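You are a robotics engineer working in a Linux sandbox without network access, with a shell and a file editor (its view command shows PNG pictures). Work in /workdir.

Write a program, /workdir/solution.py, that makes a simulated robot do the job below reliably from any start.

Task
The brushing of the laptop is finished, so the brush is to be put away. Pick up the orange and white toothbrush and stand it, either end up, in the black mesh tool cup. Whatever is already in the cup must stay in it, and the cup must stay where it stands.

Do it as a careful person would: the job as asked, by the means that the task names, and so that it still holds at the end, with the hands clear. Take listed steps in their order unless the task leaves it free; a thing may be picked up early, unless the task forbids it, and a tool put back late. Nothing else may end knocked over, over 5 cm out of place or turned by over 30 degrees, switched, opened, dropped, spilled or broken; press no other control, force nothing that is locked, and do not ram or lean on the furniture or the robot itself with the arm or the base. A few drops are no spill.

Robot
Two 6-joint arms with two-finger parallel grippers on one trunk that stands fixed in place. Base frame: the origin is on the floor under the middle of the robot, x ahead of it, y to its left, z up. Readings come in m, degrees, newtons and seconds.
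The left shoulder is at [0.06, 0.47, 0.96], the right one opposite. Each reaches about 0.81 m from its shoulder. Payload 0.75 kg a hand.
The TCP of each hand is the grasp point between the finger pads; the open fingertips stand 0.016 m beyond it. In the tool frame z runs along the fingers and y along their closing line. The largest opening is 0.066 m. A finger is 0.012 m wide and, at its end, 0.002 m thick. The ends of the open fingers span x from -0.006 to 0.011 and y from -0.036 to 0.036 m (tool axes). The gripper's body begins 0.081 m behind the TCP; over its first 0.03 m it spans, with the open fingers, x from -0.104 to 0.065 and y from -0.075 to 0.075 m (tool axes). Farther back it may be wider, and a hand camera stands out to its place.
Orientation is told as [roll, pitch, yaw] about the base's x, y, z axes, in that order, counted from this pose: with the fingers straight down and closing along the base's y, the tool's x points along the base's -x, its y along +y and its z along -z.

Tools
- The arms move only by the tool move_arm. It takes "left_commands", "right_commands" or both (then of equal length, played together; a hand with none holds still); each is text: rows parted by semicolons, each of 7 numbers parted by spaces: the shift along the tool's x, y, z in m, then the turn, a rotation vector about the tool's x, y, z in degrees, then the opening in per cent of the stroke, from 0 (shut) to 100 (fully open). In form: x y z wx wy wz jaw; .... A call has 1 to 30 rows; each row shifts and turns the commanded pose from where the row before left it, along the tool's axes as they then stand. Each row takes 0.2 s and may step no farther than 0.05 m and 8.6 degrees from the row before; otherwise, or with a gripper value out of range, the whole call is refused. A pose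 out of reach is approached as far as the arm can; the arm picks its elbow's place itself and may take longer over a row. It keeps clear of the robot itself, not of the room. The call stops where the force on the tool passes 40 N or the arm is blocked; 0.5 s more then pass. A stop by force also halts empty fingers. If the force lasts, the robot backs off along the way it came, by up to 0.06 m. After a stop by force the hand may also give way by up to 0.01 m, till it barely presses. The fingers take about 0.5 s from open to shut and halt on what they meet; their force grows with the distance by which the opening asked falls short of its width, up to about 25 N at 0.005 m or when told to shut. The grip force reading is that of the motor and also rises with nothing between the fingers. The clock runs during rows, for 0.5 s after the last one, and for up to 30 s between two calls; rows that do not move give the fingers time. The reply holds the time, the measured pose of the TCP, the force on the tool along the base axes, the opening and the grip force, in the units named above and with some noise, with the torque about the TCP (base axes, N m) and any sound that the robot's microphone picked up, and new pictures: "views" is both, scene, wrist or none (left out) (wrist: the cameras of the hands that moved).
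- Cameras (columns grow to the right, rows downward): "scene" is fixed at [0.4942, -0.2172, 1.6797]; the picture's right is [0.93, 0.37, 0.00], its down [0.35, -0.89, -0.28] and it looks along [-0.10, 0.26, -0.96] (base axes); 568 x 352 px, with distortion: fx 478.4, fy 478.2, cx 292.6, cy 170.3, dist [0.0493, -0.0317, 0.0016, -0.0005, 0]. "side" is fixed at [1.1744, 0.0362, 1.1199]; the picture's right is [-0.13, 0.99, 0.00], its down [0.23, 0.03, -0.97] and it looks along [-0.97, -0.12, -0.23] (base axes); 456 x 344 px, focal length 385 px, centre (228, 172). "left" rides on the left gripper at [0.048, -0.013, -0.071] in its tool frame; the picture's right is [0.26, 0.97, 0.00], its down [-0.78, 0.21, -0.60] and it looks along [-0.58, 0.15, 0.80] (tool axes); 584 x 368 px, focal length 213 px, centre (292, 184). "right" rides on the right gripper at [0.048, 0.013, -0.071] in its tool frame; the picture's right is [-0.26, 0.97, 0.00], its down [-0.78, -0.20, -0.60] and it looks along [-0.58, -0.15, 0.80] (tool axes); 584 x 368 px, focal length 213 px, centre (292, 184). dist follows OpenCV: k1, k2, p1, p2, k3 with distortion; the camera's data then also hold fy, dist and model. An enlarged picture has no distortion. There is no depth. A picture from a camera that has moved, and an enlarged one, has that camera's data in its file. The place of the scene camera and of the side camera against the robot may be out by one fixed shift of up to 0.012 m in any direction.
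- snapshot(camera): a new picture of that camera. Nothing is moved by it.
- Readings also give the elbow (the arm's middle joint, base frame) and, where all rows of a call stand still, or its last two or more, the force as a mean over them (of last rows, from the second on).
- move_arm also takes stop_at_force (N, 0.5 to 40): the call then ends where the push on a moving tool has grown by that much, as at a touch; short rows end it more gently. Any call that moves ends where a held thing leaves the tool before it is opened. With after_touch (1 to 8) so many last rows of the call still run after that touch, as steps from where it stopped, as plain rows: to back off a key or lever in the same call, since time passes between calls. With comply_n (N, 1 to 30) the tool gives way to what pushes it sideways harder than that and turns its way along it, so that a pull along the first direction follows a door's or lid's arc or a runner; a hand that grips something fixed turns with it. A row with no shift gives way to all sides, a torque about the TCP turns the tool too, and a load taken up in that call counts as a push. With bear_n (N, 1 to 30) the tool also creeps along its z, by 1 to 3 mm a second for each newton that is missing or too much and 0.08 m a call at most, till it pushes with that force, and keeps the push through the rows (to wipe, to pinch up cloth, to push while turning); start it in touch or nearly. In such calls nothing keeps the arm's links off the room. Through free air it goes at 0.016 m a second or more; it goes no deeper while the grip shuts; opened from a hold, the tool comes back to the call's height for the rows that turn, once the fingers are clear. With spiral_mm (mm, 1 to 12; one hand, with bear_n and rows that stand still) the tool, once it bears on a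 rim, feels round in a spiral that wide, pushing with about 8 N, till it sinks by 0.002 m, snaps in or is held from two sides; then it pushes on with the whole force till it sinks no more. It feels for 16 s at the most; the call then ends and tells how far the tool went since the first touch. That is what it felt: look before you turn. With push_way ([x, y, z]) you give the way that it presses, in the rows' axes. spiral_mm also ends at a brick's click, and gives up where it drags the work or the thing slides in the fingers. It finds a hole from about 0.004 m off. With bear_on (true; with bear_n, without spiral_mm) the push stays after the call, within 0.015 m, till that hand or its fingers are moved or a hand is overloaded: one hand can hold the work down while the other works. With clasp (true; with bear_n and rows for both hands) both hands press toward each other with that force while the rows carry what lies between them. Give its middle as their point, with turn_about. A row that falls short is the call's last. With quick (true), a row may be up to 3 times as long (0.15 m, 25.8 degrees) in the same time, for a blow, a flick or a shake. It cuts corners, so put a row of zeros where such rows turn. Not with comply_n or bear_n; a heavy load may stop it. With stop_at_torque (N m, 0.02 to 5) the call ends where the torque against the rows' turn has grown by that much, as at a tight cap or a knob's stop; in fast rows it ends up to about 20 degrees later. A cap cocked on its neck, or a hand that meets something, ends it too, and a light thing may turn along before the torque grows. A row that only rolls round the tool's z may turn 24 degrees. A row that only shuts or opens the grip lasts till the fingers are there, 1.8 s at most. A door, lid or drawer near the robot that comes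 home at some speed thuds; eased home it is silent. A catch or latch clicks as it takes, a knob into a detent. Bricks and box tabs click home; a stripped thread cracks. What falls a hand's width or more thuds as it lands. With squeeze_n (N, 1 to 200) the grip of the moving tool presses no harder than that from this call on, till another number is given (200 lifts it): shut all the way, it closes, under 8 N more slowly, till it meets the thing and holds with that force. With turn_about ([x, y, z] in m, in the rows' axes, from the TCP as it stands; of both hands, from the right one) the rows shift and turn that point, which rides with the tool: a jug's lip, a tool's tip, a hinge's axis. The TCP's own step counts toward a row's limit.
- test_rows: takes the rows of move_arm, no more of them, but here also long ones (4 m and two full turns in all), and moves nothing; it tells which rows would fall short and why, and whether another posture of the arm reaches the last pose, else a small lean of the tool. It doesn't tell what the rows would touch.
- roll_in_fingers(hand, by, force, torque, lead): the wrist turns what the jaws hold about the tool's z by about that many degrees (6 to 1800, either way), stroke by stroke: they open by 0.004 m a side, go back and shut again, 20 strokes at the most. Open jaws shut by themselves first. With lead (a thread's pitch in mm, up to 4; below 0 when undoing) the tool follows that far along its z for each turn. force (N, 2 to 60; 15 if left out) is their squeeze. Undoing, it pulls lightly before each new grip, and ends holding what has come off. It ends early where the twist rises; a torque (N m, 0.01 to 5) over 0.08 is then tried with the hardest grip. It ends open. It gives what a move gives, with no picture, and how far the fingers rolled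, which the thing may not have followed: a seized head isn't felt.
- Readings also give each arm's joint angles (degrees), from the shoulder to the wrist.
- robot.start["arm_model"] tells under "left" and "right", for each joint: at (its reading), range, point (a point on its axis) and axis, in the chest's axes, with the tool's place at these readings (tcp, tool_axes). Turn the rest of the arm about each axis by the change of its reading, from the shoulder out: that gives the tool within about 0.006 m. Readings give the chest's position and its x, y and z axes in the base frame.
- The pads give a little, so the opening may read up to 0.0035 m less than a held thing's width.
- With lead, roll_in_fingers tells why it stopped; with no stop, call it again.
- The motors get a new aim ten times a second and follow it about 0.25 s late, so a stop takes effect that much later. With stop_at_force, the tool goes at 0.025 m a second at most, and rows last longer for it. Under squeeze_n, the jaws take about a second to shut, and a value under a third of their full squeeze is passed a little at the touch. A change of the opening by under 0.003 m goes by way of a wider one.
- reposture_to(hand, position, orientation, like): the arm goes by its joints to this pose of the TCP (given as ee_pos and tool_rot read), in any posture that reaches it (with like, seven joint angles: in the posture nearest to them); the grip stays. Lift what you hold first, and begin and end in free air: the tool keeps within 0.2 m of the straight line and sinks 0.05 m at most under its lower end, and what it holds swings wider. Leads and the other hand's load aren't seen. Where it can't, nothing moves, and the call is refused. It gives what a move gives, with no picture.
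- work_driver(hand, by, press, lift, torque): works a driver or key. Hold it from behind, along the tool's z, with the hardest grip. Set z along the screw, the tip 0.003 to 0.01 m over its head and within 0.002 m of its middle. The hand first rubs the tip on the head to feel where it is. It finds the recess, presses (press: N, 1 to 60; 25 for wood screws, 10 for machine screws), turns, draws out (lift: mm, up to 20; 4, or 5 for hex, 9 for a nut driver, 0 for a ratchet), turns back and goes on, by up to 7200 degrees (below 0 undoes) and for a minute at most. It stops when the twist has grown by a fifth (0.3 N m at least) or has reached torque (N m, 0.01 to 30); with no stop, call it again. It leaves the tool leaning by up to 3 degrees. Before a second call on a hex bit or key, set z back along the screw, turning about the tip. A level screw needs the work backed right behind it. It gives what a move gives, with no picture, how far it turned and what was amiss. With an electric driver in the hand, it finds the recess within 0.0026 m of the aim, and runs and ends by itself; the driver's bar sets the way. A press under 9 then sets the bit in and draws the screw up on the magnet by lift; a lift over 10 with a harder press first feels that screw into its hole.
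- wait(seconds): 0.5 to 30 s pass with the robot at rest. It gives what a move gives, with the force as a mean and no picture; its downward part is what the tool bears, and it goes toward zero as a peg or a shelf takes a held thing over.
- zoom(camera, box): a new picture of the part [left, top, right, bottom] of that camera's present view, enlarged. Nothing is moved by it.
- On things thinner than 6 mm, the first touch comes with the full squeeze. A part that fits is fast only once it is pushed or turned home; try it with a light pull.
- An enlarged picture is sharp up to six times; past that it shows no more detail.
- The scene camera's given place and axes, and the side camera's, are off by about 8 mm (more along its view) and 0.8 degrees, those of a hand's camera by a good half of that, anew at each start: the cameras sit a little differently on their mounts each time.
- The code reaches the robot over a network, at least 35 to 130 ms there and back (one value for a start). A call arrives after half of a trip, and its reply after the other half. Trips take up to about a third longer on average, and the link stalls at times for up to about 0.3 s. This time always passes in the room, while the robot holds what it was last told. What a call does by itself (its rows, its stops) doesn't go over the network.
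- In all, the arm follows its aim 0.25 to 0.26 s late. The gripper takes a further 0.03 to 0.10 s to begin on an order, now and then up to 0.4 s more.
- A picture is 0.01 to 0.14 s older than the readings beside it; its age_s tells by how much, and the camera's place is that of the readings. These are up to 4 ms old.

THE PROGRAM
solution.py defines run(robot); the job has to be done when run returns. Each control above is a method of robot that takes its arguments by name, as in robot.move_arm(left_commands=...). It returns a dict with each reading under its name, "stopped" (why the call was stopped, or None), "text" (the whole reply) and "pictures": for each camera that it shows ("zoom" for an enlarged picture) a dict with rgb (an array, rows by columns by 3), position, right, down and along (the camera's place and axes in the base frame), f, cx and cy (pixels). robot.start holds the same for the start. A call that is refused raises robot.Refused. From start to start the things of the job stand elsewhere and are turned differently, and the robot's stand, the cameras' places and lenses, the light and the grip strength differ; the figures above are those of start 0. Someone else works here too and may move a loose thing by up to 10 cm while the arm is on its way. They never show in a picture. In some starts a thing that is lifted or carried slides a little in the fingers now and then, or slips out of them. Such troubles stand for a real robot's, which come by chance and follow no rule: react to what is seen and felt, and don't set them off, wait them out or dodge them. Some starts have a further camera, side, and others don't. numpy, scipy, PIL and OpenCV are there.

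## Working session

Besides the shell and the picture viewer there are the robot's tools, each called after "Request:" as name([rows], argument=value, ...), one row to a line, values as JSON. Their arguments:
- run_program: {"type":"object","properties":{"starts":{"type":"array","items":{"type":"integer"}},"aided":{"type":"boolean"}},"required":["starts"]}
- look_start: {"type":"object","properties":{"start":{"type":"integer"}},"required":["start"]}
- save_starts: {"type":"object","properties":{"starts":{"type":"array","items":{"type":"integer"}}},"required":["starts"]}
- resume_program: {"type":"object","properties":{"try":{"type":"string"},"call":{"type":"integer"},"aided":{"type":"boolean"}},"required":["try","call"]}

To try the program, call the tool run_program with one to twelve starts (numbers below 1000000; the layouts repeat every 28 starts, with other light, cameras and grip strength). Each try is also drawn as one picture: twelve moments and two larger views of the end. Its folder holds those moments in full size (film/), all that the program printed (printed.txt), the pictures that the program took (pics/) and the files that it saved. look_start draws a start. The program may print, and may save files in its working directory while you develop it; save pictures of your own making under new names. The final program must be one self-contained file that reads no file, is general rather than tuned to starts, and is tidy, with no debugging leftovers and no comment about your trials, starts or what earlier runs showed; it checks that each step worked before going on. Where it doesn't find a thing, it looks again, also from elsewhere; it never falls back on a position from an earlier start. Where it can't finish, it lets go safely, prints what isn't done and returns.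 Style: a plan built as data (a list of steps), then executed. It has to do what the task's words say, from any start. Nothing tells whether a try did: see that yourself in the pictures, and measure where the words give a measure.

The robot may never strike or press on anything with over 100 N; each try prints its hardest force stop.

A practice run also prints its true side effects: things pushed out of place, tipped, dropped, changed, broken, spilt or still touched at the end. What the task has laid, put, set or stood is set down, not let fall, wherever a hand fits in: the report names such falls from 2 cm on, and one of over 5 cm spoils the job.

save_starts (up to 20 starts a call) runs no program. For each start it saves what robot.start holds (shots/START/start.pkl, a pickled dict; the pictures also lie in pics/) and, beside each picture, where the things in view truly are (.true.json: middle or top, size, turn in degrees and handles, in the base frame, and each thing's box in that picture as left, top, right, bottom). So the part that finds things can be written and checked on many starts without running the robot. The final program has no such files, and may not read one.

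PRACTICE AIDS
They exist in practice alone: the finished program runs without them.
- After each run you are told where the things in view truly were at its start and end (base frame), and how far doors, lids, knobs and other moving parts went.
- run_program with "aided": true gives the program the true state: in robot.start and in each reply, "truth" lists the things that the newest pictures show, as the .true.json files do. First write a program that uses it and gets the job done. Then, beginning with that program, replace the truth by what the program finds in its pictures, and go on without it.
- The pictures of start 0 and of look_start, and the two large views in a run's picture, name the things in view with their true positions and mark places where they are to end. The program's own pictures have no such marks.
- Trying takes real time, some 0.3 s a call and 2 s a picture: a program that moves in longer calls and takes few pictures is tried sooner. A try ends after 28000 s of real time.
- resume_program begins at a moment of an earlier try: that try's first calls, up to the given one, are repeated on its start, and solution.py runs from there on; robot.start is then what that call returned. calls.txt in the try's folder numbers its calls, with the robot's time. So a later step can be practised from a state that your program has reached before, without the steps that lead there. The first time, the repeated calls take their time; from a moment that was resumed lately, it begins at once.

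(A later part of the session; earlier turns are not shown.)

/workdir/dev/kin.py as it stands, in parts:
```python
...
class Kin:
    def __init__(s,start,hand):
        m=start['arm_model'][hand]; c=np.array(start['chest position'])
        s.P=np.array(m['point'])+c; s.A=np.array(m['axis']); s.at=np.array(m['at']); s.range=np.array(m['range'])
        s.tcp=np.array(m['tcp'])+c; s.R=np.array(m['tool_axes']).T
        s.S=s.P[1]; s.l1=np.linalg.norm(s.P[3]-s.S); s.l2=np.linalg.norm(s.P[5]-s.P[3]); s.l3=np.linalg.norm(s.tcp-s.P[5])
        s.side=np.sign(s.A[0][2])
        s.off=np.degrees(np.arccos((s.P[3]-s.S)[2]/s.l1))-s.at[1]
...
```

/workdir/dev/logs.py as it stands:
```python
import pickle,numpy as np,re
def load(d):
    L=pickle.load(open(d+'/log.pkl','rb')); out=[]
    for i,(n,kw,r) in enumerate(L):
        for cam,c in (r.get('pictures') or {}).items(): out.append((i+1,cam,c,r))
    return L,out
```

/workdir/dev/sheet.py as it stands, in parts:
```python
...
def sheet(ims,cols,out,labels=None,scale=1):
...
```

View /tmp/a.png

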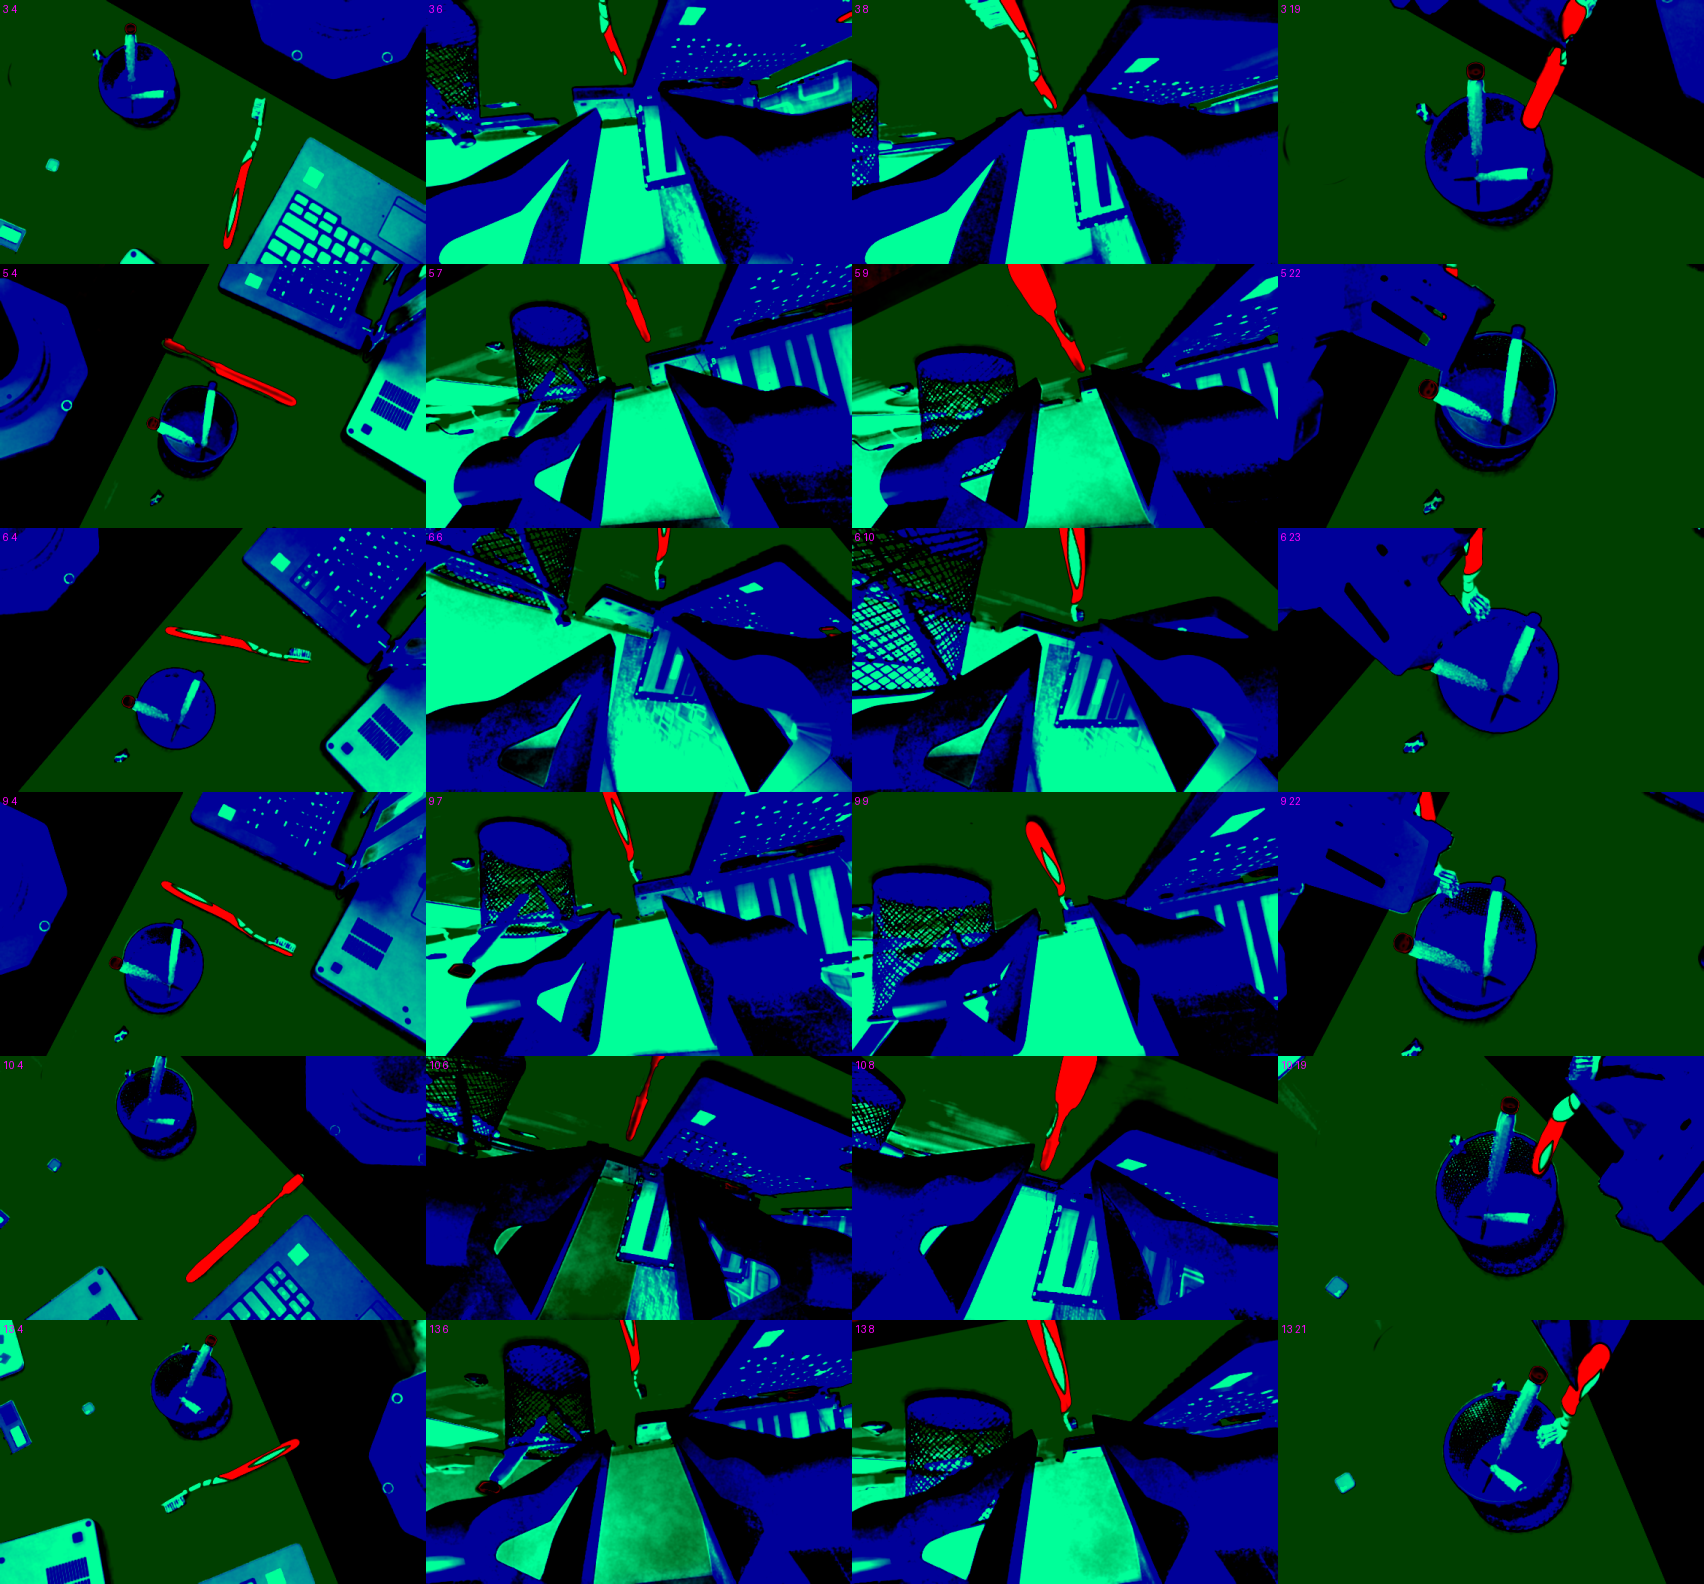

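```bash
cd /workdir; cat > dev/see.py <<'E'
import numpy as np, cv2
from collections import namedtuple
from scipy.spatial.transform import Rotation
UP=np.array([0,0,1.]); TABLE=0.77
BRUSH_LENGTH=0.19; BRUSH_REST=0.007; HANDLE=0.105
CUP_RADIUS=0.044; CUP_HEIGHT=0.101
def unit(v): return v/np.linalg.norm(v,axis=-1,keepdims=True)
def heading(deg): a=np.radians(deg); return np.stack([np.cos(a),np.sin(a),0*a],-1)
def ramp(v,a,b): return np.clip((v-a)/(b-a),0,1)
def span(half,step): return np.arange(-round(half/step),round(half/step)+1)*step
def grid(*axes): return np.stack(np.meshgrid(*axes,indexing='ij'),-1).reshape(-1,len(axes))
def search(score,seeds,steps):
    seeds=np.asarray(seeds,float)
    values=np.concatenate([score(part) for part in np.array_split(seeds,len(seeds)//4000+1)])
    best,value=seeds[values.argmax()],values.max()
    for shrink in (0.5,0.5,0.25,0.25):
        near=best+grid(*[span(s,s)*shrink if s else [0] for s in steps])
        values=score(near); best,value=near[values.argmax()],values.max()
    return best,value
class View:
    def __init__(s,c,spot,shift=0):
        s.c=c; s.eye=np.array(c['position'],float)+shift; s.axes=np.array([c['right'],c['down'],c['along']],float)
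        rgb=cv2.GaussianBlur(c['rgb'].astype(np.float32),(0,0),0.7)+8
        v=s.at(rgb,s.pixels(np.array([spot[0],spot[1],TABLE])+grid(span(0.12,0.004),span(0.12,0.004),[0])))
        v=v[v[:,0]>0] if v.any() else rgb.reshape(-1,3)
        s.wood=np.median(v[v[:,0]>=np.percentile(v[:,0],60)],0)
        r,g,b=np.moveaxis(rgb/s.wood,-1,0)
        warm=(r-b)/(r+b)
        s.dark=ramp(g,0.75,0.3)
        s.orange=ramp(warm,0.27,0.42)*ramp(r,0.35,0.55)*ramp(g/r,0.4,0.5)
        s.grey=ramp(-warm,0.03,0.08)
        s.pale=s.grey*ramp(rgb[...,2]/s.wood[0],0.33,0.48)
        s.table=ramp(g,0.55,0.7)*(1-s.grey)*ramp(warm,0.25,0.15)
        s.red=ramp(g/r,0.5,0.4)*ramp(r,0.35,0.55)
    def pixels(s,P):
        c=s.c; d=(P-s.eye)@s.axes.T; z=np.maximum(d[...,2],1e-3); x,y=d[...,0]/z,d[...,1]/z
        if 'dist' in c:
            k1,k2,p1,p2,k3=c['dist']; r2=np.minimum(x*x+y*y,1); g=1+r2*(k1+r2*(k2+r2*k3))
            x,y=x*g+2*p1*x*y+p2*(r2+2*x*x),y*g+p1*(r2+2*y*y)+2*p2*x*y
        return np.stack([c['cx']+c['f']*x,c['cy']+c.get('fy',c['f'])*y],-1)
    def scale(s,P): return s.c['f']/np.maximum((P-s.eye)@s.axes[2],1e-3)
    def at(s,im,u):
        flat=u.astype(np.float32).reshape(-1,2); n=len(flat)
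        flat=np.pad(flat,((0,-n%1024),(0,0))).reshape(-1,1024,2)
        out=cv2.remap(im.astype(np.float32),flat,None,cv2.INTER_LINEAR)
        return out.reshape(-1,*im.shape[2:])[:n].reshape(u.shape[:-1]+im.shape[2:])
    def sample(s,im,P): return s.at(im,s.pixels(P))
STATIONS=np.arange(0.005,0.186,0.005)
BEND=np.interp(STATIONS,[0.1,0.12,0.135,0.157,0.163,0.19],[0,-0.005,-0.0085,-0.0095,-0.003,-0.002])
HALF_WIDTH=np.interp(STATIONS,[0,0.015,0.1,0.13,0.157,0.163],[0.004,0.006,0.006,0.0035,0.003,0.007])
def spine(middle,axis,face):
    return middle[...,None,:]+(STATIONS[:,None]-BRUSH_LENGTH/2)*axis[...,None,:]+BEND[:,None]*face[...,None,:]
def lying(x):
    axis=heading(x[...,2]); roll=np.radians(x[...,3:4])
    middle=x[...,:3]*[1,1,0]+(TABLE+BRUSH_REST)*UP
    return spine(middle,axis,np.cross(UP,axis)*np.cos(roll)-UP*np.abs(np.sin(roll)))
def brush_fit(view,P,weight=np.ones(len(STATIONS))):
    u=view.pixels(P); k=view.scale(P)[...,None]
    t=unit(u[:,-1]-u[:,0]+1e-9)[:,None]; n=t[...,::-1]*[1,-1]; w=HALF_WIDTH[:,None]
    maps=np.dstack([view.orange,view.pale])
    inside=sum(view.at(maps,u+n*k*w*f) for f in(-0.6,0,0.6))/3
    outside=sum(view.at(maps,u+n*k*(w+0.003)*f) for f in(-1,1))/2
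    wanted=np.where(STATIONS[:,None]<HANDLE,[1,0.6],[0.7,1]); unwanted=np.array([1,0.8])
    fit=((inside*wanted).sum(-1)-outside@unwanted)@weight
    for end,sign in((0,-1),(-1,1)):
        beyond=u[:,end,None]+sign*t*k[:,end,None]*np.array([[0.007],[0.009],[0.012]])
        fit-=(view.at(maps,beyond)@unwanted).sum(-1)*weight[end]
    return fit/weight.sum()
def find_brush(view,centre,half):
    xs,ys=centre[0]+span(half,0.002),centre[1]+span(half,0.002)
    spots=grid(xs,ys,[TABLE+BRUSH_REST])
    mask=(view.sample(view.orange,spots)>0.3).reshape(len(xs),-1).astype(np.uint8)
    n,labels,stats,_=cv2.connectedComponentsWithStats(cv2.dilate(mask,np.ones((3,3))))
    best=(None,0)
    for i in np.argsort(-stats[1:,cv2.CC_STAT_AREA])[:6]+1:
        blob=spots[labels.ravel()==i,:2]
        if len(blob)<60: continue
        mid=blob.mean(0); a=np.linalg.svd(blob-mid,full_matrices=False)[2][0]
        g=grid(span(0.07,0.005),span(0.003,0.003),span(4,4),[0,180],[0,90,180])
        yaw=np.degrees(np.arctan2(a[1],a[0]))+g[:,2]; b=heading(yaw)
        xy=mid+(g[:,:1]*b+g[:,1:2]*np.cross(UP,b))[:,:2]
        found=search(lambda x:brush_fit(view,lying(x)),np.c_[xy,yaw+g[:,3],g[:,4]],[0.003,0.003,2,60])
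        best=max(best,found,key=lambda f:f[1])
    return best
def cup_fit(view,xy):
    ring=heading(np.arange(0,360,10.)); base=np.c_[xy,np.full(len(xy),TABLE)][:,None]
    fit=0
    for z,r in((CUP_HEIGHT-0.002,CUP_RADIUS),(0.003,CUP_RADIUS)):
        fit=fit+(view.sample(view.dark,base+z*UP+(r-0.002)*ring)*view.sample(view.table,base+z*UP+(r+0.003)*ring)).mean(-1)
    return fit
def find_cup(view,centre,half):
    return search(lambda x:cup_fit(view,x),centre[:2]+grid(span(half,0.003),span(half,0.003)),[0.002,0.002])
def find_contents(view,cup):
    left=np.maximum(view.pale,view.red); g=grid(np.arange(0,360,4.),np.arange(120,241,6.)); sticks=[]
    feet=cup+0.035*heading(g.sum(1))+0.002*UP; rims=cup+0.037*heading(g[:,0])+CUP_HEIGHT*UP
    pts=feet[:,None]+np.linspace(0.55,1.05,12)[:,None]*(rims-feet)[:,None]
    for _ in range(4):
        fit=view.sample(cv2.GaussianBlur(left,(0,0),0.003*view.scale(cup)),pts).mean(-1); j=fit.argmax()
        if fit[j]<0.25: break
        line=feet[j]+np.arange(1,1.45,0.02)[:,None]*(rims[j]-feet[j])
        solid=view.sample(np.maximum(view.grey,view.red),line)>0.3
        top=line[np.flatnonzero(solid|(np.arange(len(line))==0))[-1]]
        sticks.append((feet[j],top,fit[j]))
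        cv2.line(left,*[tuple(view.pixels(p).astype(int).tolist()) for p in(feet[j],top)],0,int(0.022*view.scale(cup)))
    return sticks
E
cat > dev/t1.py <<'E'
import sys,time,json,pickle; sys.path.insert(0,'dev')
from logs import *; from sheet import sheet; from see import *
np.set_printoptions(precision=3,suppress=True,linewidth=200)
C=np.array([0.6,0,TABLE])
for s in range(40):
    st=pickle.load(open(f'shots/{s}/start.pkl','rb')); T={t['name']:t for t in json.load(open(f'shots/{s}/pics/000_scene.true.json'))['things']}
    t0=time.time(); v=View(st['pictures']['scene'],C); b,sb=find_brush(v,C,0.35); t1=time.time(); c,sc=find_cup(v,C,0.3); t2=time.time()
    B=T.get('orange toothbrush'); K=T.get('mesh tool cup')
    print(s,'brush %.2f'%sb,None if b is None or B is None else np.r_[(b[:2]-B['centre'][:2])*1000,(b[2]-B['yaw']+180)%360-180,b[3]].round(),'cup %.2f'%sc,None if K is None else ((c-K['centre'][:2])*1000).round(),'%.1f %.1f'%(t1-t0,t2-t1))
E
python3 dev/t1.py
```

```text
0 brush 0.21 [ 7. 20. -2. 45.] cup 0.97 [ 7. 19.] 0.0 0.3
1 brush 0.53 [-3.  8.  0.  0.] cup 1.00 [-3.  5.] 0.1 0.2
2 brush 0.25 [  2.  -3.   2. -15.] cup 0.87 [ 4. -6.] 0.0 0.3
3 brush 0.54 [ 12.   0.   1. -30.] cup 1.01 [12.  1.] 0.1 0.2
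4 brush 0.55 [ -5.  -4.   0. -30.] cup 1.08 [-5. -1.] 0.1 0.2
5 brush 0.50 [-1. 10. -0.  0.] cup 0.98 [-1. 11.] 0.0 0.2
6 brush 0.50 [  2.   1.   1. -30.] cup 1.08 [ 5. -2.] 0.1 0.3
7 brush 0.50 [-10.   8.   1. -30.] cup 0.89 [-10.   1.] 0.1 0.3
8 brush 0.15 [-16.   6.  -1. -45.] cup 0.83 [-12.   3.] 0.0 0.3
9 brush 0.53 [ -5. -13.  -1. -45.] cup 0.93 [ -7. -16.] 0.1 0.3
10 brush 0.68 [ -2.   3.  -0. 105.] cup 0.99 [-4. -2.] 0.0 0.2
11 brush 0.28 [-21.   1.   0. -30.] cup 0.94 [-12.  -6.] 0.0 0.2
12 brush 0.49 [11.  0. -1. 60.] cup 0.98 [10.  1.] 0.1 0.3
13 brush 0.36 [-10.  -2.  -1. -45.] cup 1.02 [-10.  -6.] 0.0 0.2
14 brush 0.57 [ -1.  15.   0. -15.] cup 1.12 [-1. 11.] 0.0 0.2
15 brush 0.50 [ -1.  15.   1. -15.] cup 0.98 [-0. 11.] 0.0 0.3
16 brush 0.30 [  3.  -4.  -0. -45.] cup 1.04 [-1. -5.] 0.0 0.2
17 brush 0.42 [ -8.   2.   0. -30.] cup 0.95 [-9. -4.] 0.0 0.3
18 brush 0.50 [ 9.  0. -0. 60.] cup 1.09 [11.  1.] 0.0 0.2
19 brush 0.31 [ -8.  24.  -0. 150.] cup 1.01 [-8. 22.] 0.0 0.3
20 brush 0.56 [-10.  -1.   0. -30.] cup 0.93 [-11.   1.] 0.1 0.3
21 brush 0.48 [ -4.  22.   1. -15.] cup 1.09 [-4. 18.] 0.1 0.2
22 brush 0.49 [  3.  -7.   0. -30.] cup 1.07 [ 2. -7.] 0.1 0.3
23 brush 0.47 [  3.  -8.   0. -30.] cup 0.89 [ 2. -9.] 0.1 0.3
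24 brush 0.38 [ 13.  -8.   0. -30.] cup 0.98 [12. -8.] 0.0 0.3
25 brush 0.54 [-2. -7. -0.  0.] cup 1.08 [ -5. -12.] 0.0 0.3
26 brush 0.32 [ 9. -1. -1. 45.] cup 0.81 [ 9. -4.] 0.0 0.3
27 brush 0.70 [ 3. -0.  0. 90.] cup 1.00 [ 4. -1.] 0.1 0.3
28 brush 0.26 [ 19.  -6.  -0. 120.] cup 1.06 [17. -7.] 0.0 0.3
29 brush 0.49 [ -6.  10.  -0. -30.] cup 1.02 [-5.  7.] 0.0 0.3
30 brush 0.60 [  5.   3.   0. -30.] cup 1.08 [4. 1.] 0.0 0.3
31 brush 0.42 [-0. -6. -1. 45.] cup 1.06 [-2. -6.] 0.0 0.2
32 brush 0.52 [ -8.  -6.  -0. -30.] cup 0.94 [-9. -3.] 0.1 0.3
33 brush 0.68 [-8.  2.  1. 90.] cup 1.09 [-7. -1.] 0.1 0.3
34 brush 0.38 [ -5.  15.  -1. -60.] cup 1.02 [-3. 14.] 0.0 0.3
35 brush 0.50 [-16. -15.   2.   0.] cup 0.96 [-14. -19.] 0.1 0.2
36 brush 0.30 [28. 24. -0. 90.] cup 1.05 [-5. 14.] 0.0 0.3
37 brush 0.47 [-12.   2.   0. -30.] cup 1.08 [-11.  -3.] 0.0 0.3
38 brush 0.69 [ 9. -1. -0. 90.] cup 1.07 [10. -3.] 0.0 0.2
39 brush 0.38 [ 1. 31. -1. 30.] cup 0.88 [ 2. 27.] 0.0 0.2
```

```bash
cd /workdir; cat > dev/t2.py <<'E'
import sys,time,json,pickle; sys.path.insert(0,'dev')
from logs import *; from sheet import sheet; from see import *
np.set_printoptions(precision=3,suppress=True,linewidth=200)
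C=np.array([0.6,0,TABLE]); ims=[]; wims=[]
def draw(im,v,P,col,r=1):
    for u in v.pixels(P).reshape(-1,2): cv2.circle(im,(int(round(u[0])),int(round(u[1]))),r,col,-1)
for s in range(2,14):
    L,P=load(f'runs/006_start{s}')
    z=[p for p in P if p[1]=='zoom']; w=[p for p in P if p[1] in('left','right')]
    T={t['name']:t for t in P[0][3]['truth']}; B=T['orange toothbrush']; K=T['mesh tool cup']
    v=View(z[0][2],C); b,sb=find_brush(v,C,0.35); c,sc=find_cup(v,C,0.3); cup=np.r_[c,TABLE]
    v2=View(z[1][2],cup); c2,sc2=find_cup(v2,cup,0.03); st=find_contents(v2,np.r_[c2,TABLE])
    v3=View(z[2][2],cup); c3,sc3=find_cup(v3,cup,0.12)
    print(s,'brush %.2f'%sb,np.r_[(b[:2]-B['centre'][:2])*1000,(b[2]-B['yaw']+180)%360-180,b[3]].round(),'cup %.2f %.2f %.2f'%(sc,sc2,sc3),((c-K['centre'][:2])*1000).round(),((c2-c)*1000).round(1),((c3-c2)*1000).round(1))
    for f,t,q in st: print('    ',((f-cup)*1000).round(),((t-cup)*1000).round(),'%.2f'%q)
    im=z[0][2]['rgb'].copy(); draw(im,v,lying(b),(0,0,255)); 
    for zz in(0,0.1): draw(im,v,cup+zz*UP+0.044*heading(np.arange(0,360,10.)),(0,255,0))
    for f,t,q in st: draw(im,v,f+np.linspace(0,1,12)[:,None]*(t-f),(255,0,255))
    ims.append(im)
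sheet(ims,3,'/tmp/a.png',list(range(2,14)))
E
python3 dev/t2.py
```

```text
2 brush 0.70 [  3.  -3.  -0. -30.] cup 1.06 1.09 0.89 [ 3. -7.] [-0.5  0. ] [ 0.  -0.5]
     [ 29. -19.   2.] [ -7.  51. 127.] 0.71
     [ 33. -10.   2.] [-50. -32. 139.] 0.64
3 brush 0.78 [ 12.   1.   1. -30.] cup 1.11 1.10 1.08 [13.  3.] [0.  0.5] [ 0.5 -0.5]
     [ 19. -29.   2.] [ -6.  55. 127.] 0.70
     [34. -6.  2.] [-49. -32. 137.] 0.62
4 brush 0.76 [-5. -3.  0. 30.] cup 1.19 1.19 1.15 [-3.  0.] [ 0.5 -0.5] [0.5 1. ]
     [ 22. -28.   2.] [ -5.  48. 119.] 0.71
     [35.  2.  2.] [-48. -33. 133.] 0.62
5 brush 0.59 [ 2. 10. -1. 90.] cup 1.03 1.03 0.93 [-0. 10.] [ 0.  -0.5] [0. 0.]
     [35. -1.  2.] [-49. -29. 131.] 0.82
     [ 27. -23.   2.] [ -5.  45. 115.] 0.81
6 brush 0.72 [  5.   1.   1. -45.] cup 1.10 1.01 0.85 [ 5. -2.] [-0.5  0. ] [ 1.  -0.5]
     [ 25. -24.   2.] [ -4.  48. 119.] 0.72
     [34. -1.  2.] [-49. -31. 133.] 0.61
7 brush 0.74 [ -9.   8.   1. -30.] cup 0.96 1.02 0.96 [-9.  2.] [0.  0.5] [0. 0.]
     [ 22. -27.   2.] [ -5.  48. 117.] 0.76
     [35.  2.  2.] [-49. -35. 137.] 0.68
8 brush 0.75 [-13.   6.  -0. -45.] cup 1.16 1.16 1.18 [-13.   4.] [0. 1.] [ 0.  -1.5]
     [ 15. -30.   2.] [ -7.  60. 133.] 0.57
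     [34. -5.  2.] [-47. -31. 135.] 0.43
9 brush 0.74 [ -4. -14.  -1. -30.] cup 0.98 0.97 0.95 [ -6. -15.] [ 0.5 -1. ] [0. 0.]
     [ 20. -30.   2.] [ -1.  47. 117.] 0.83
     [35. -1.  2.] [-50. -30. 133.] 0.64
10 brush 0.80 [ -2.   4.  -1. 105.] cup 1.02 1.10 1.05 [-5. -1.] [0. 0.] [0. 0.]
     [ 19. -30.   2.] [-10.  66. 145.] 0.61
     [ 34. -10.   2.] [-48. -31. 137.] 0.26
11 brush 0.66 [-15.  -3.  -2. -45.] cup 0.90 0.84 0.78 [-12.  -7.] [0.5 0. ] [0. 0.]
     [ 25. -25.   2.] [ -5.  47. 117.] 0.68
     [35.  4.  2.] [-50. -30. 133.] 0.56
12 brush 0.70 [ 15.   0.  -1. -45.] cup 0.99 0.96 0.75 [10.  0.] [0. 0.] [0.5 0. ]
     [ 27. -22.   2.] [ -6.  46. 117.] 0.76
     [35.  2.  2.] [-51. -33. 137.] 0.48
13 brush 0.73 [ -8.  -3.  -1. -45.] cup 1.10 0.93 1.09 [-9. -5.] [-0.5  1. ] [ 0.  -0.5]
     [ 16. -30.   2.] [ -3.  53. 123.] 0.65
     [33. -9.  2.] [-49. -30. 137.] 0.54
```

View /tmp/a.png

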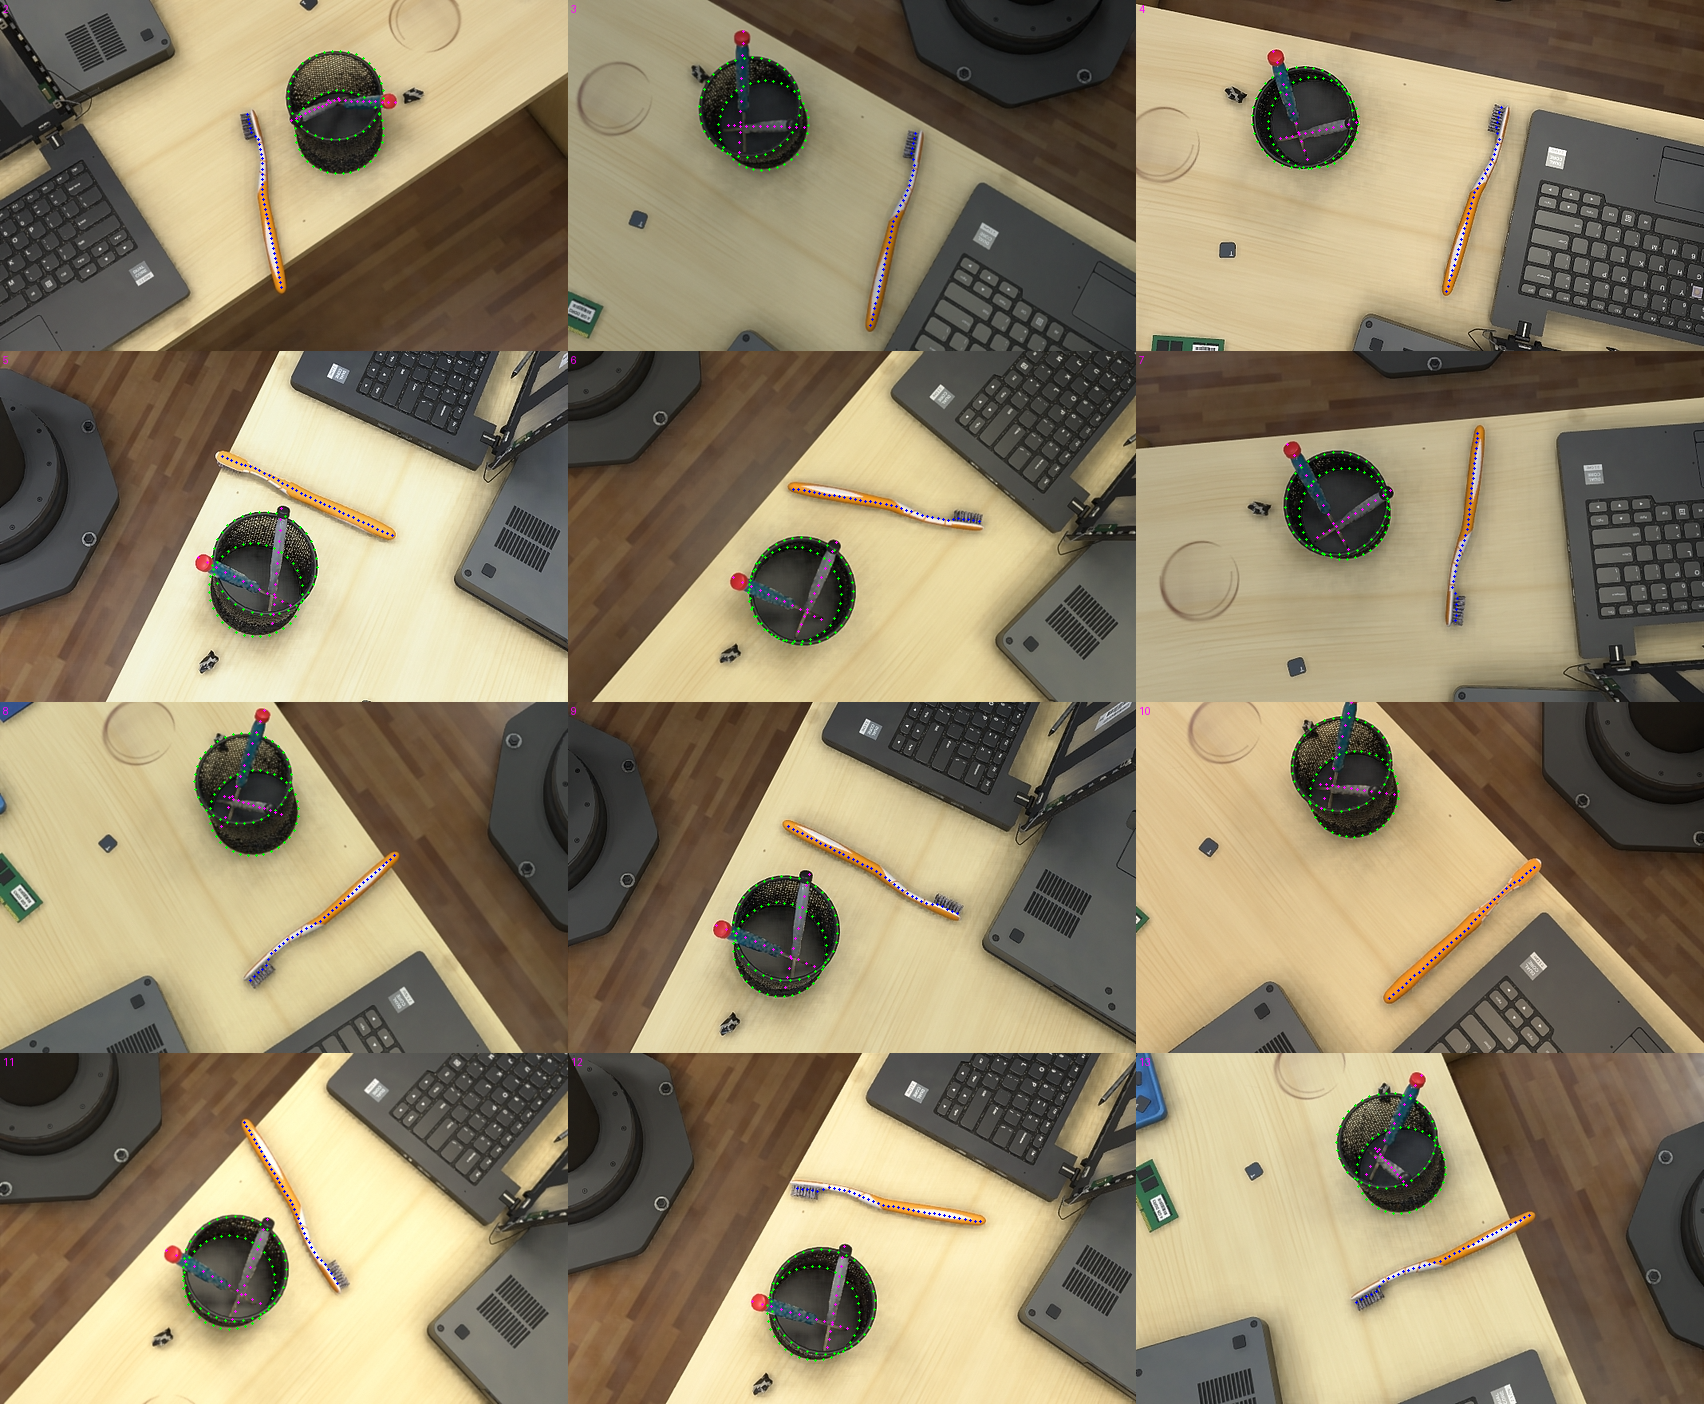

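```bash
cd /workdir; cat > dev/t3.py <<'E'
import sys,time,json,pickle; sys.path.insert(0,'dev')
from logs import *; from sheet import sheet; from see import *
np.set_printoptions(precision=3,suppress=True,linewidth=200)
D=np.diag([-1.,1,-1]); ims=[]
for hand in('left','right'):
    acc=[]
    for s in range(40):
        st=pickle.load(open(f'shots/{s}/start.pkl','rb')); c=st['pictures'][hand]; acc.append(c['rgb'].astype(float))
    p=np.array(st[hand+'_ee_pos']); R=Rotation.from_euler('xyz',st[hand+'_tool_rot'],degrees=True).as_matrix()@D
    v=View(c,[0.6,0])
    for im in (np.median(acc,0),acc[0],acc[1]):
        im=(255*(im/255)**0.55).astype(np.uint8); im=cv2.resize(im,None,fx=3,fy=3,interpolation=cv2.INTER_CUBIC)
        for z,x0,x1,t in ((0.016,-0.006,0.011,0.003),(0.0,-0.011,0.016,0.011),(-0.015,-0.016,0.021,0.019)):
            for sg in(-1,1):
                for x in(x0,x1):
                    for tt in(0,t):
                        u=v.pixels(p+R@np.array([x,sg*(0.033+tt),z]))*3+1; cv2.circle(im,(int(u[0]),int(u[1])),3,(255,0,0) if x>0 else (0,255,0),-1)
        ims.append(im[240:640,450:1350])
sheet([ims[i] for i in(0,3,1,4,2,5)],2,'/tmp/a.png')
E
python3 dev/t3.py
```

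```text
(no output)
```

View /tmp/a.png

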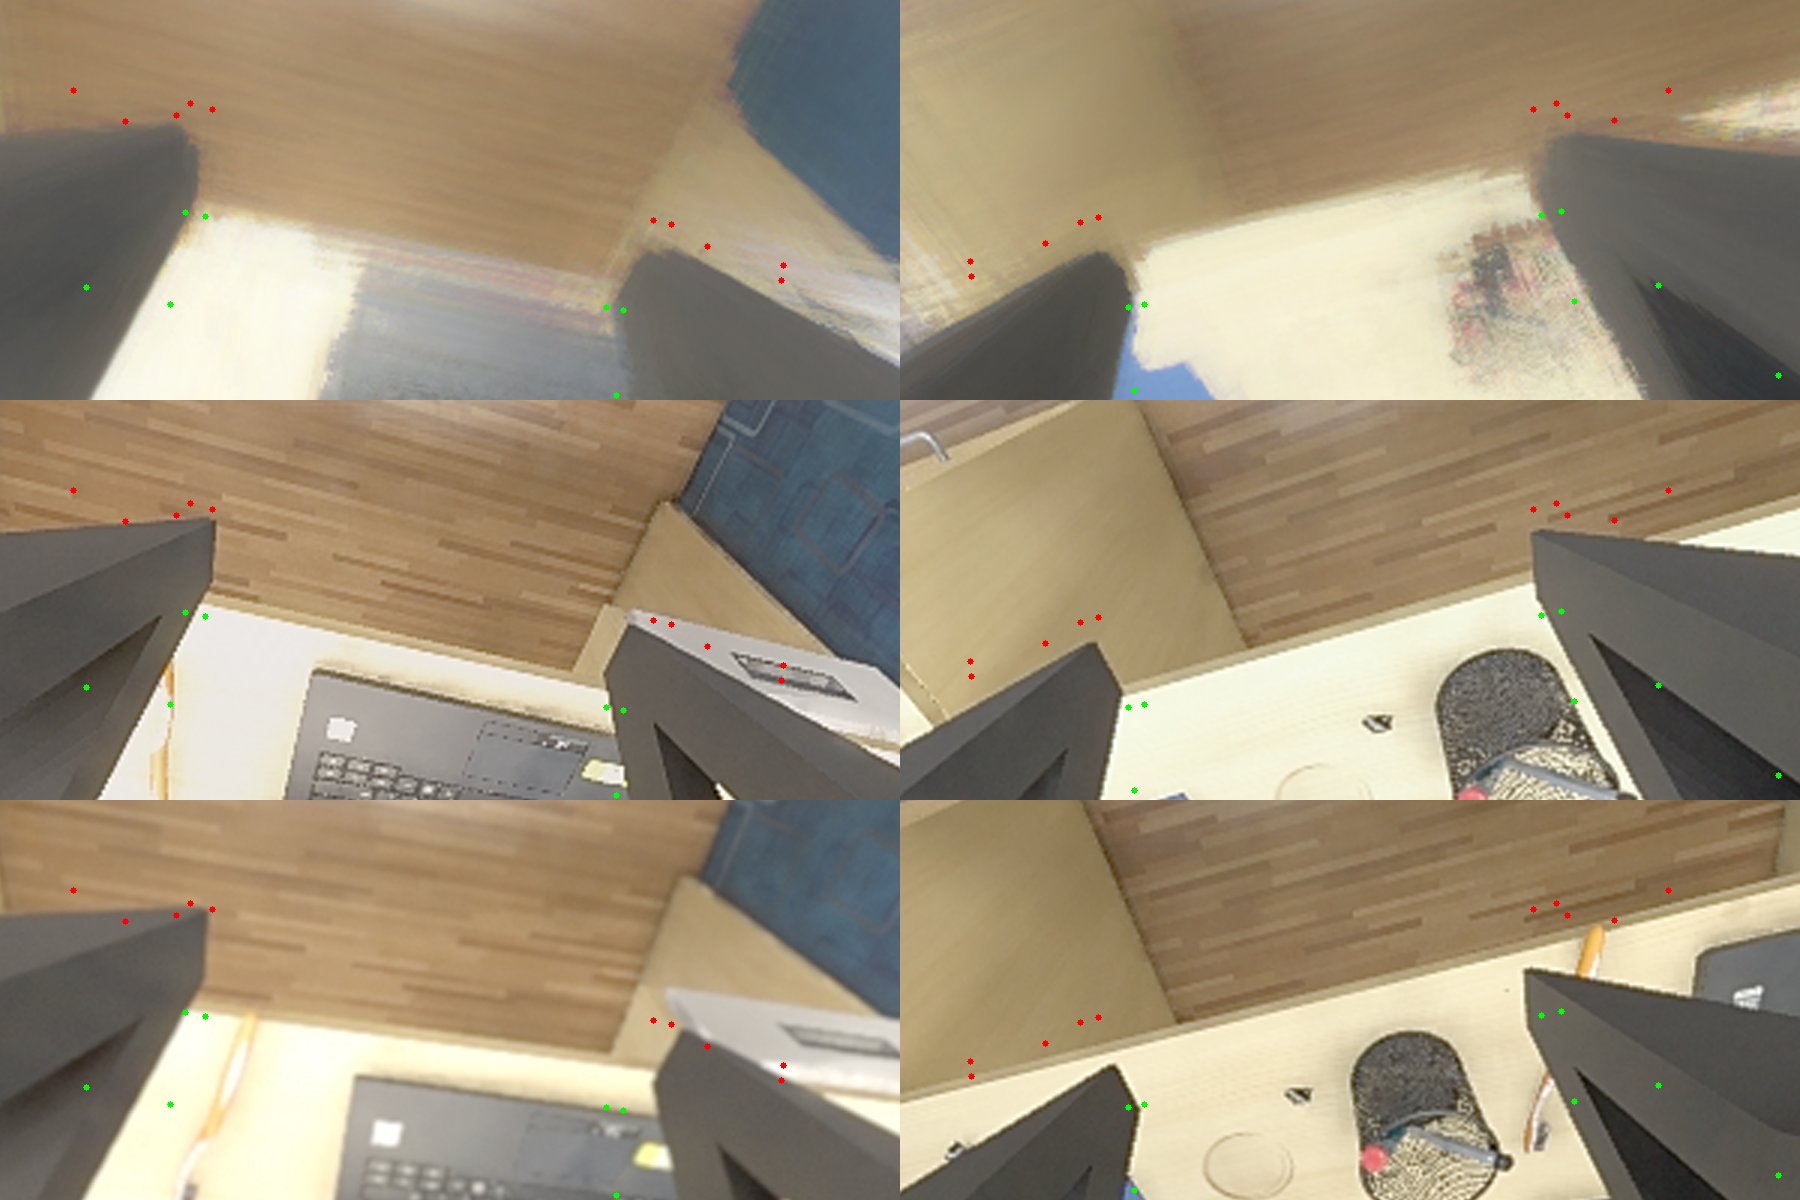

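```bash
cd /workdir; cat >> dev/see.py <<'E'
def mount_error(view,p,R,gap):
    corners=np.array([[0.0135,0.011,0],[0.006,0.0,0.016],[-0.006,0,0.016],[-0.011,0,0]])+[0,gap/2,0]
    light=view.light
    def fit(shift):
        total=-(shift**2).sum(-1)*300
        for side in(-1,1):
            u=view.pixels(p+(corners*[1,side,1]-shift[:,None])@R.T)
            d=np.diff(u,axis=1)[:,:,None]; on=u[:,:-1,None]+d*np.linspace(0.05,0.95,8)[:,None]
            n=unit(d)[...,::-1]*[-1,1]*side*1.5
            total=total+np.clip(view.at(light,on+n)-view.at(light,on-n),-0.3,1).mean((1,2))/2
        return total
    return search(fit,grid(*[span(0.012,0.0012)]*3),[0.001]*3)
E
sed -i 's/        s.dark=ramp(g,0.75,0.3)/        s.dark=ramp(g,0.75,0.3); s.light=np.log(r+g)/; s/^BEND=np.interp(STATIONS,\(.*\))$/BEND=0.87*np.interp(STATIONS,\1)/' dev/see.py
cat > dev/t4.py <<'E'
import sys,time,json,pickle; sys.path.insert(0,'dev')
from logs import *; from sheet import sheet; from see import *
np.set_printoptions(precision=1,suppress=True,linewidth=200)
D=np.diag([-1.,1,-1]); C=np.array([0.6,0,TABLE])
def pose(r,h): return np.array(r[h+'_ee_pos']),Rotation.from_euler('xyz',r[h+'_tool_rot'],degrees=True).as_matrix()@D
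A={'left':[],'right':[]}
for s in range(40):
    st=pickle.load(open(f'shots/{s}/start.pkl','rb'))
    for h in A: 
        x,q=mount_error(View(st['pictures'][h],C),*pose(st,h),st[h+'_grip_width']); A[h].append(np.r_[x*1000,q*100])
for h in A: print(h,np.mean(A[h],0),np.std(A[h],0),np.min(A[h],0),np.max(A[h],0))
for s in range(2,14):
    L,P=load(f'runs/006_start{s}'); w=[p for p in P if p[1] in('left','right')]; h=w[0][1]
    print(s,h,A[h][s],end=' ')
    for p in w[:3]:
        r=[l[2] for l in L[:p[0]] if 'right_ee_pos' in l[2]][-1]
        x,q=mount_error(View(p[2],C),*pose(r,h),r[h+'_grip_width']); print(np.r_[x*1000,q*100],end=' ')
    print()
E
python3 dev/t4.py
```

```text
left [-4.9  1.4  1.1 39.4] [5.5 3.5 4.  5.9] [-12.   -6.   -6.9  23. ] [11.  10.8  8.4 50.9]
right [-2.7  2.2 -0.4 45.3] [5.6 4.5 5.4 5.4] [-12.   -4.8 -11.8  30. ] [10.3 11.5 10.8 55.5]
2 left [-3.3 -3.3 -0.2 32.4] [-6.  -4.1 -8.4 48.4] [-8.4 -3.9 -8.9 46.2] [-5.  -4.5 -1.4 49.2] 
3 right [-12.    2.4   9.1  46.4] [-7.9  5.3  5.2 40.6] [-5.   6.5  8.3 26.9] [-11.5   3.1   4.3  26.4] 
4 left [-8.1  4.8 -1.7 39.1] [ 9.8  9.3 11.  39. ] [-6.9  5.3 -2.9 42.1] [-8.7  4.8  0.9 45.9] 
5 right [-1.4  1.4 -1.9 54.1] [-0.7  0.2  9.6 38.7] [ 2.1  1.2 -1.7 35.4] [-1.2  1.2 -0.7 45.9] 
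6 right [ 0.1  4.3 -8.  35.6] [-2.9  1.2 -6.4 32.7] [ 1.6  3.1 -5.7 35. ] [-0.5 -4.8 -6.2 33.2] 
7 left [-7.2  0.5 -0.9 43.1] [-8.   0.2  0.  42.3] [-3.3  0.7 -0.3 42.7] [-6.5  0.2  5.  38. ] 
8 left [-3.9 -1.7 -0.3 39.6] [ 7.7 -0.5 -2.4 38.2] [ 6.4  0.5  8.7 27.7] [-0.2 -1.9  1.4 42.2] 
9 right [ 2.1  3.6 -5.5 52. ] [ 4.   3.1 -1.4 47.6] [ 0.9  1.4 12.  39.9] [ 2.9  3.3 -4.3 42. ] 
10 left [-10.8   2.4   2.1  37.2] [-3.3  4.3 -4.3 31.2] [ -1.4   4.8 -10.5  27.9] [-7.7  2.9  3.6 38.5] 
11 right [-8.1 -2.1 -3.3 47. ] [-7.5 -2.4 -2.1 67. ] [-9.2 -2.4 -5.8 50.8] [-8.1 -2.4 -1.2 48.6] 
12 right [-3.9  1.4 -3.3 48.9] [  2.4   5.  -10.1  39.9] [-2.9  1.7 -2.4 43.2] [-2.6  2.1 -2.6 47.2] 
13 right [-8.  -0.5  3.6 49.2] [-8.4 -1.2  8.4 40.4] [-6.5 -0.5  4.9 39.4] [-8.  -0.5  5.8 45.3] 
```

```bash
cd /workdir; cat > dev/t5.py <<'E'
import sys,time,json,pickle; sys.path.insert(0,'dev')
from logs import *; from sheet import sheet; from see import *
D=np.diag([-1.,1,-1]); C=np.array([0.6,0,TABLE])
def pose(r,h): return np.array(r[h+'_ee_pos']),Rotation.from_euler('xyz',r[h+'_tool_rot'],degrees=True).as_matrix()@D
ims=[]
for s,k in ((11,0),(11,2),(4,1),(4,2),(9,0),(7,1)):
    L,P=load(f'runs/006_start{s}'); w=[p for p in P if p[1] in('left','right')]; h=w[0][1]; p_=w[k]
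    r=[l[2] for l in L[:p_[0]] if 'right_ee_pos' in l[2]][-1]; p,R=pose(r,h); gap=r[h+'_grip_width']
    v=View(p_[2],C); x,q=mount_error(v,p,R,gap)
    im=(255*(p_[2]['rgb']/255)**0.5).astype(np.uint8); im=cv2.resize(im,None,fx=4,fy=4,interpolation=cv2.INTER_CUBIC)
    corners=np.array([[0.0135,0.011,0],[0.006,0.0,0.016],[-0.006,0,0.016],[-0.011,0,0]])+[0,gap/2,0]
    for sd in(-1,1):
        u=v.pixels(p+(corners*[1,sd,1]-x)@R.T)*4+1.5; cv2.polylines(im,[u.astype(np.int32)],False,(255,0,0),1)
    ims.append(im[400:900,720:1620])
sheet(ims,2,'/tmp/a.png')
E
python3 dev/t5.py
```

```text
(no output)
```

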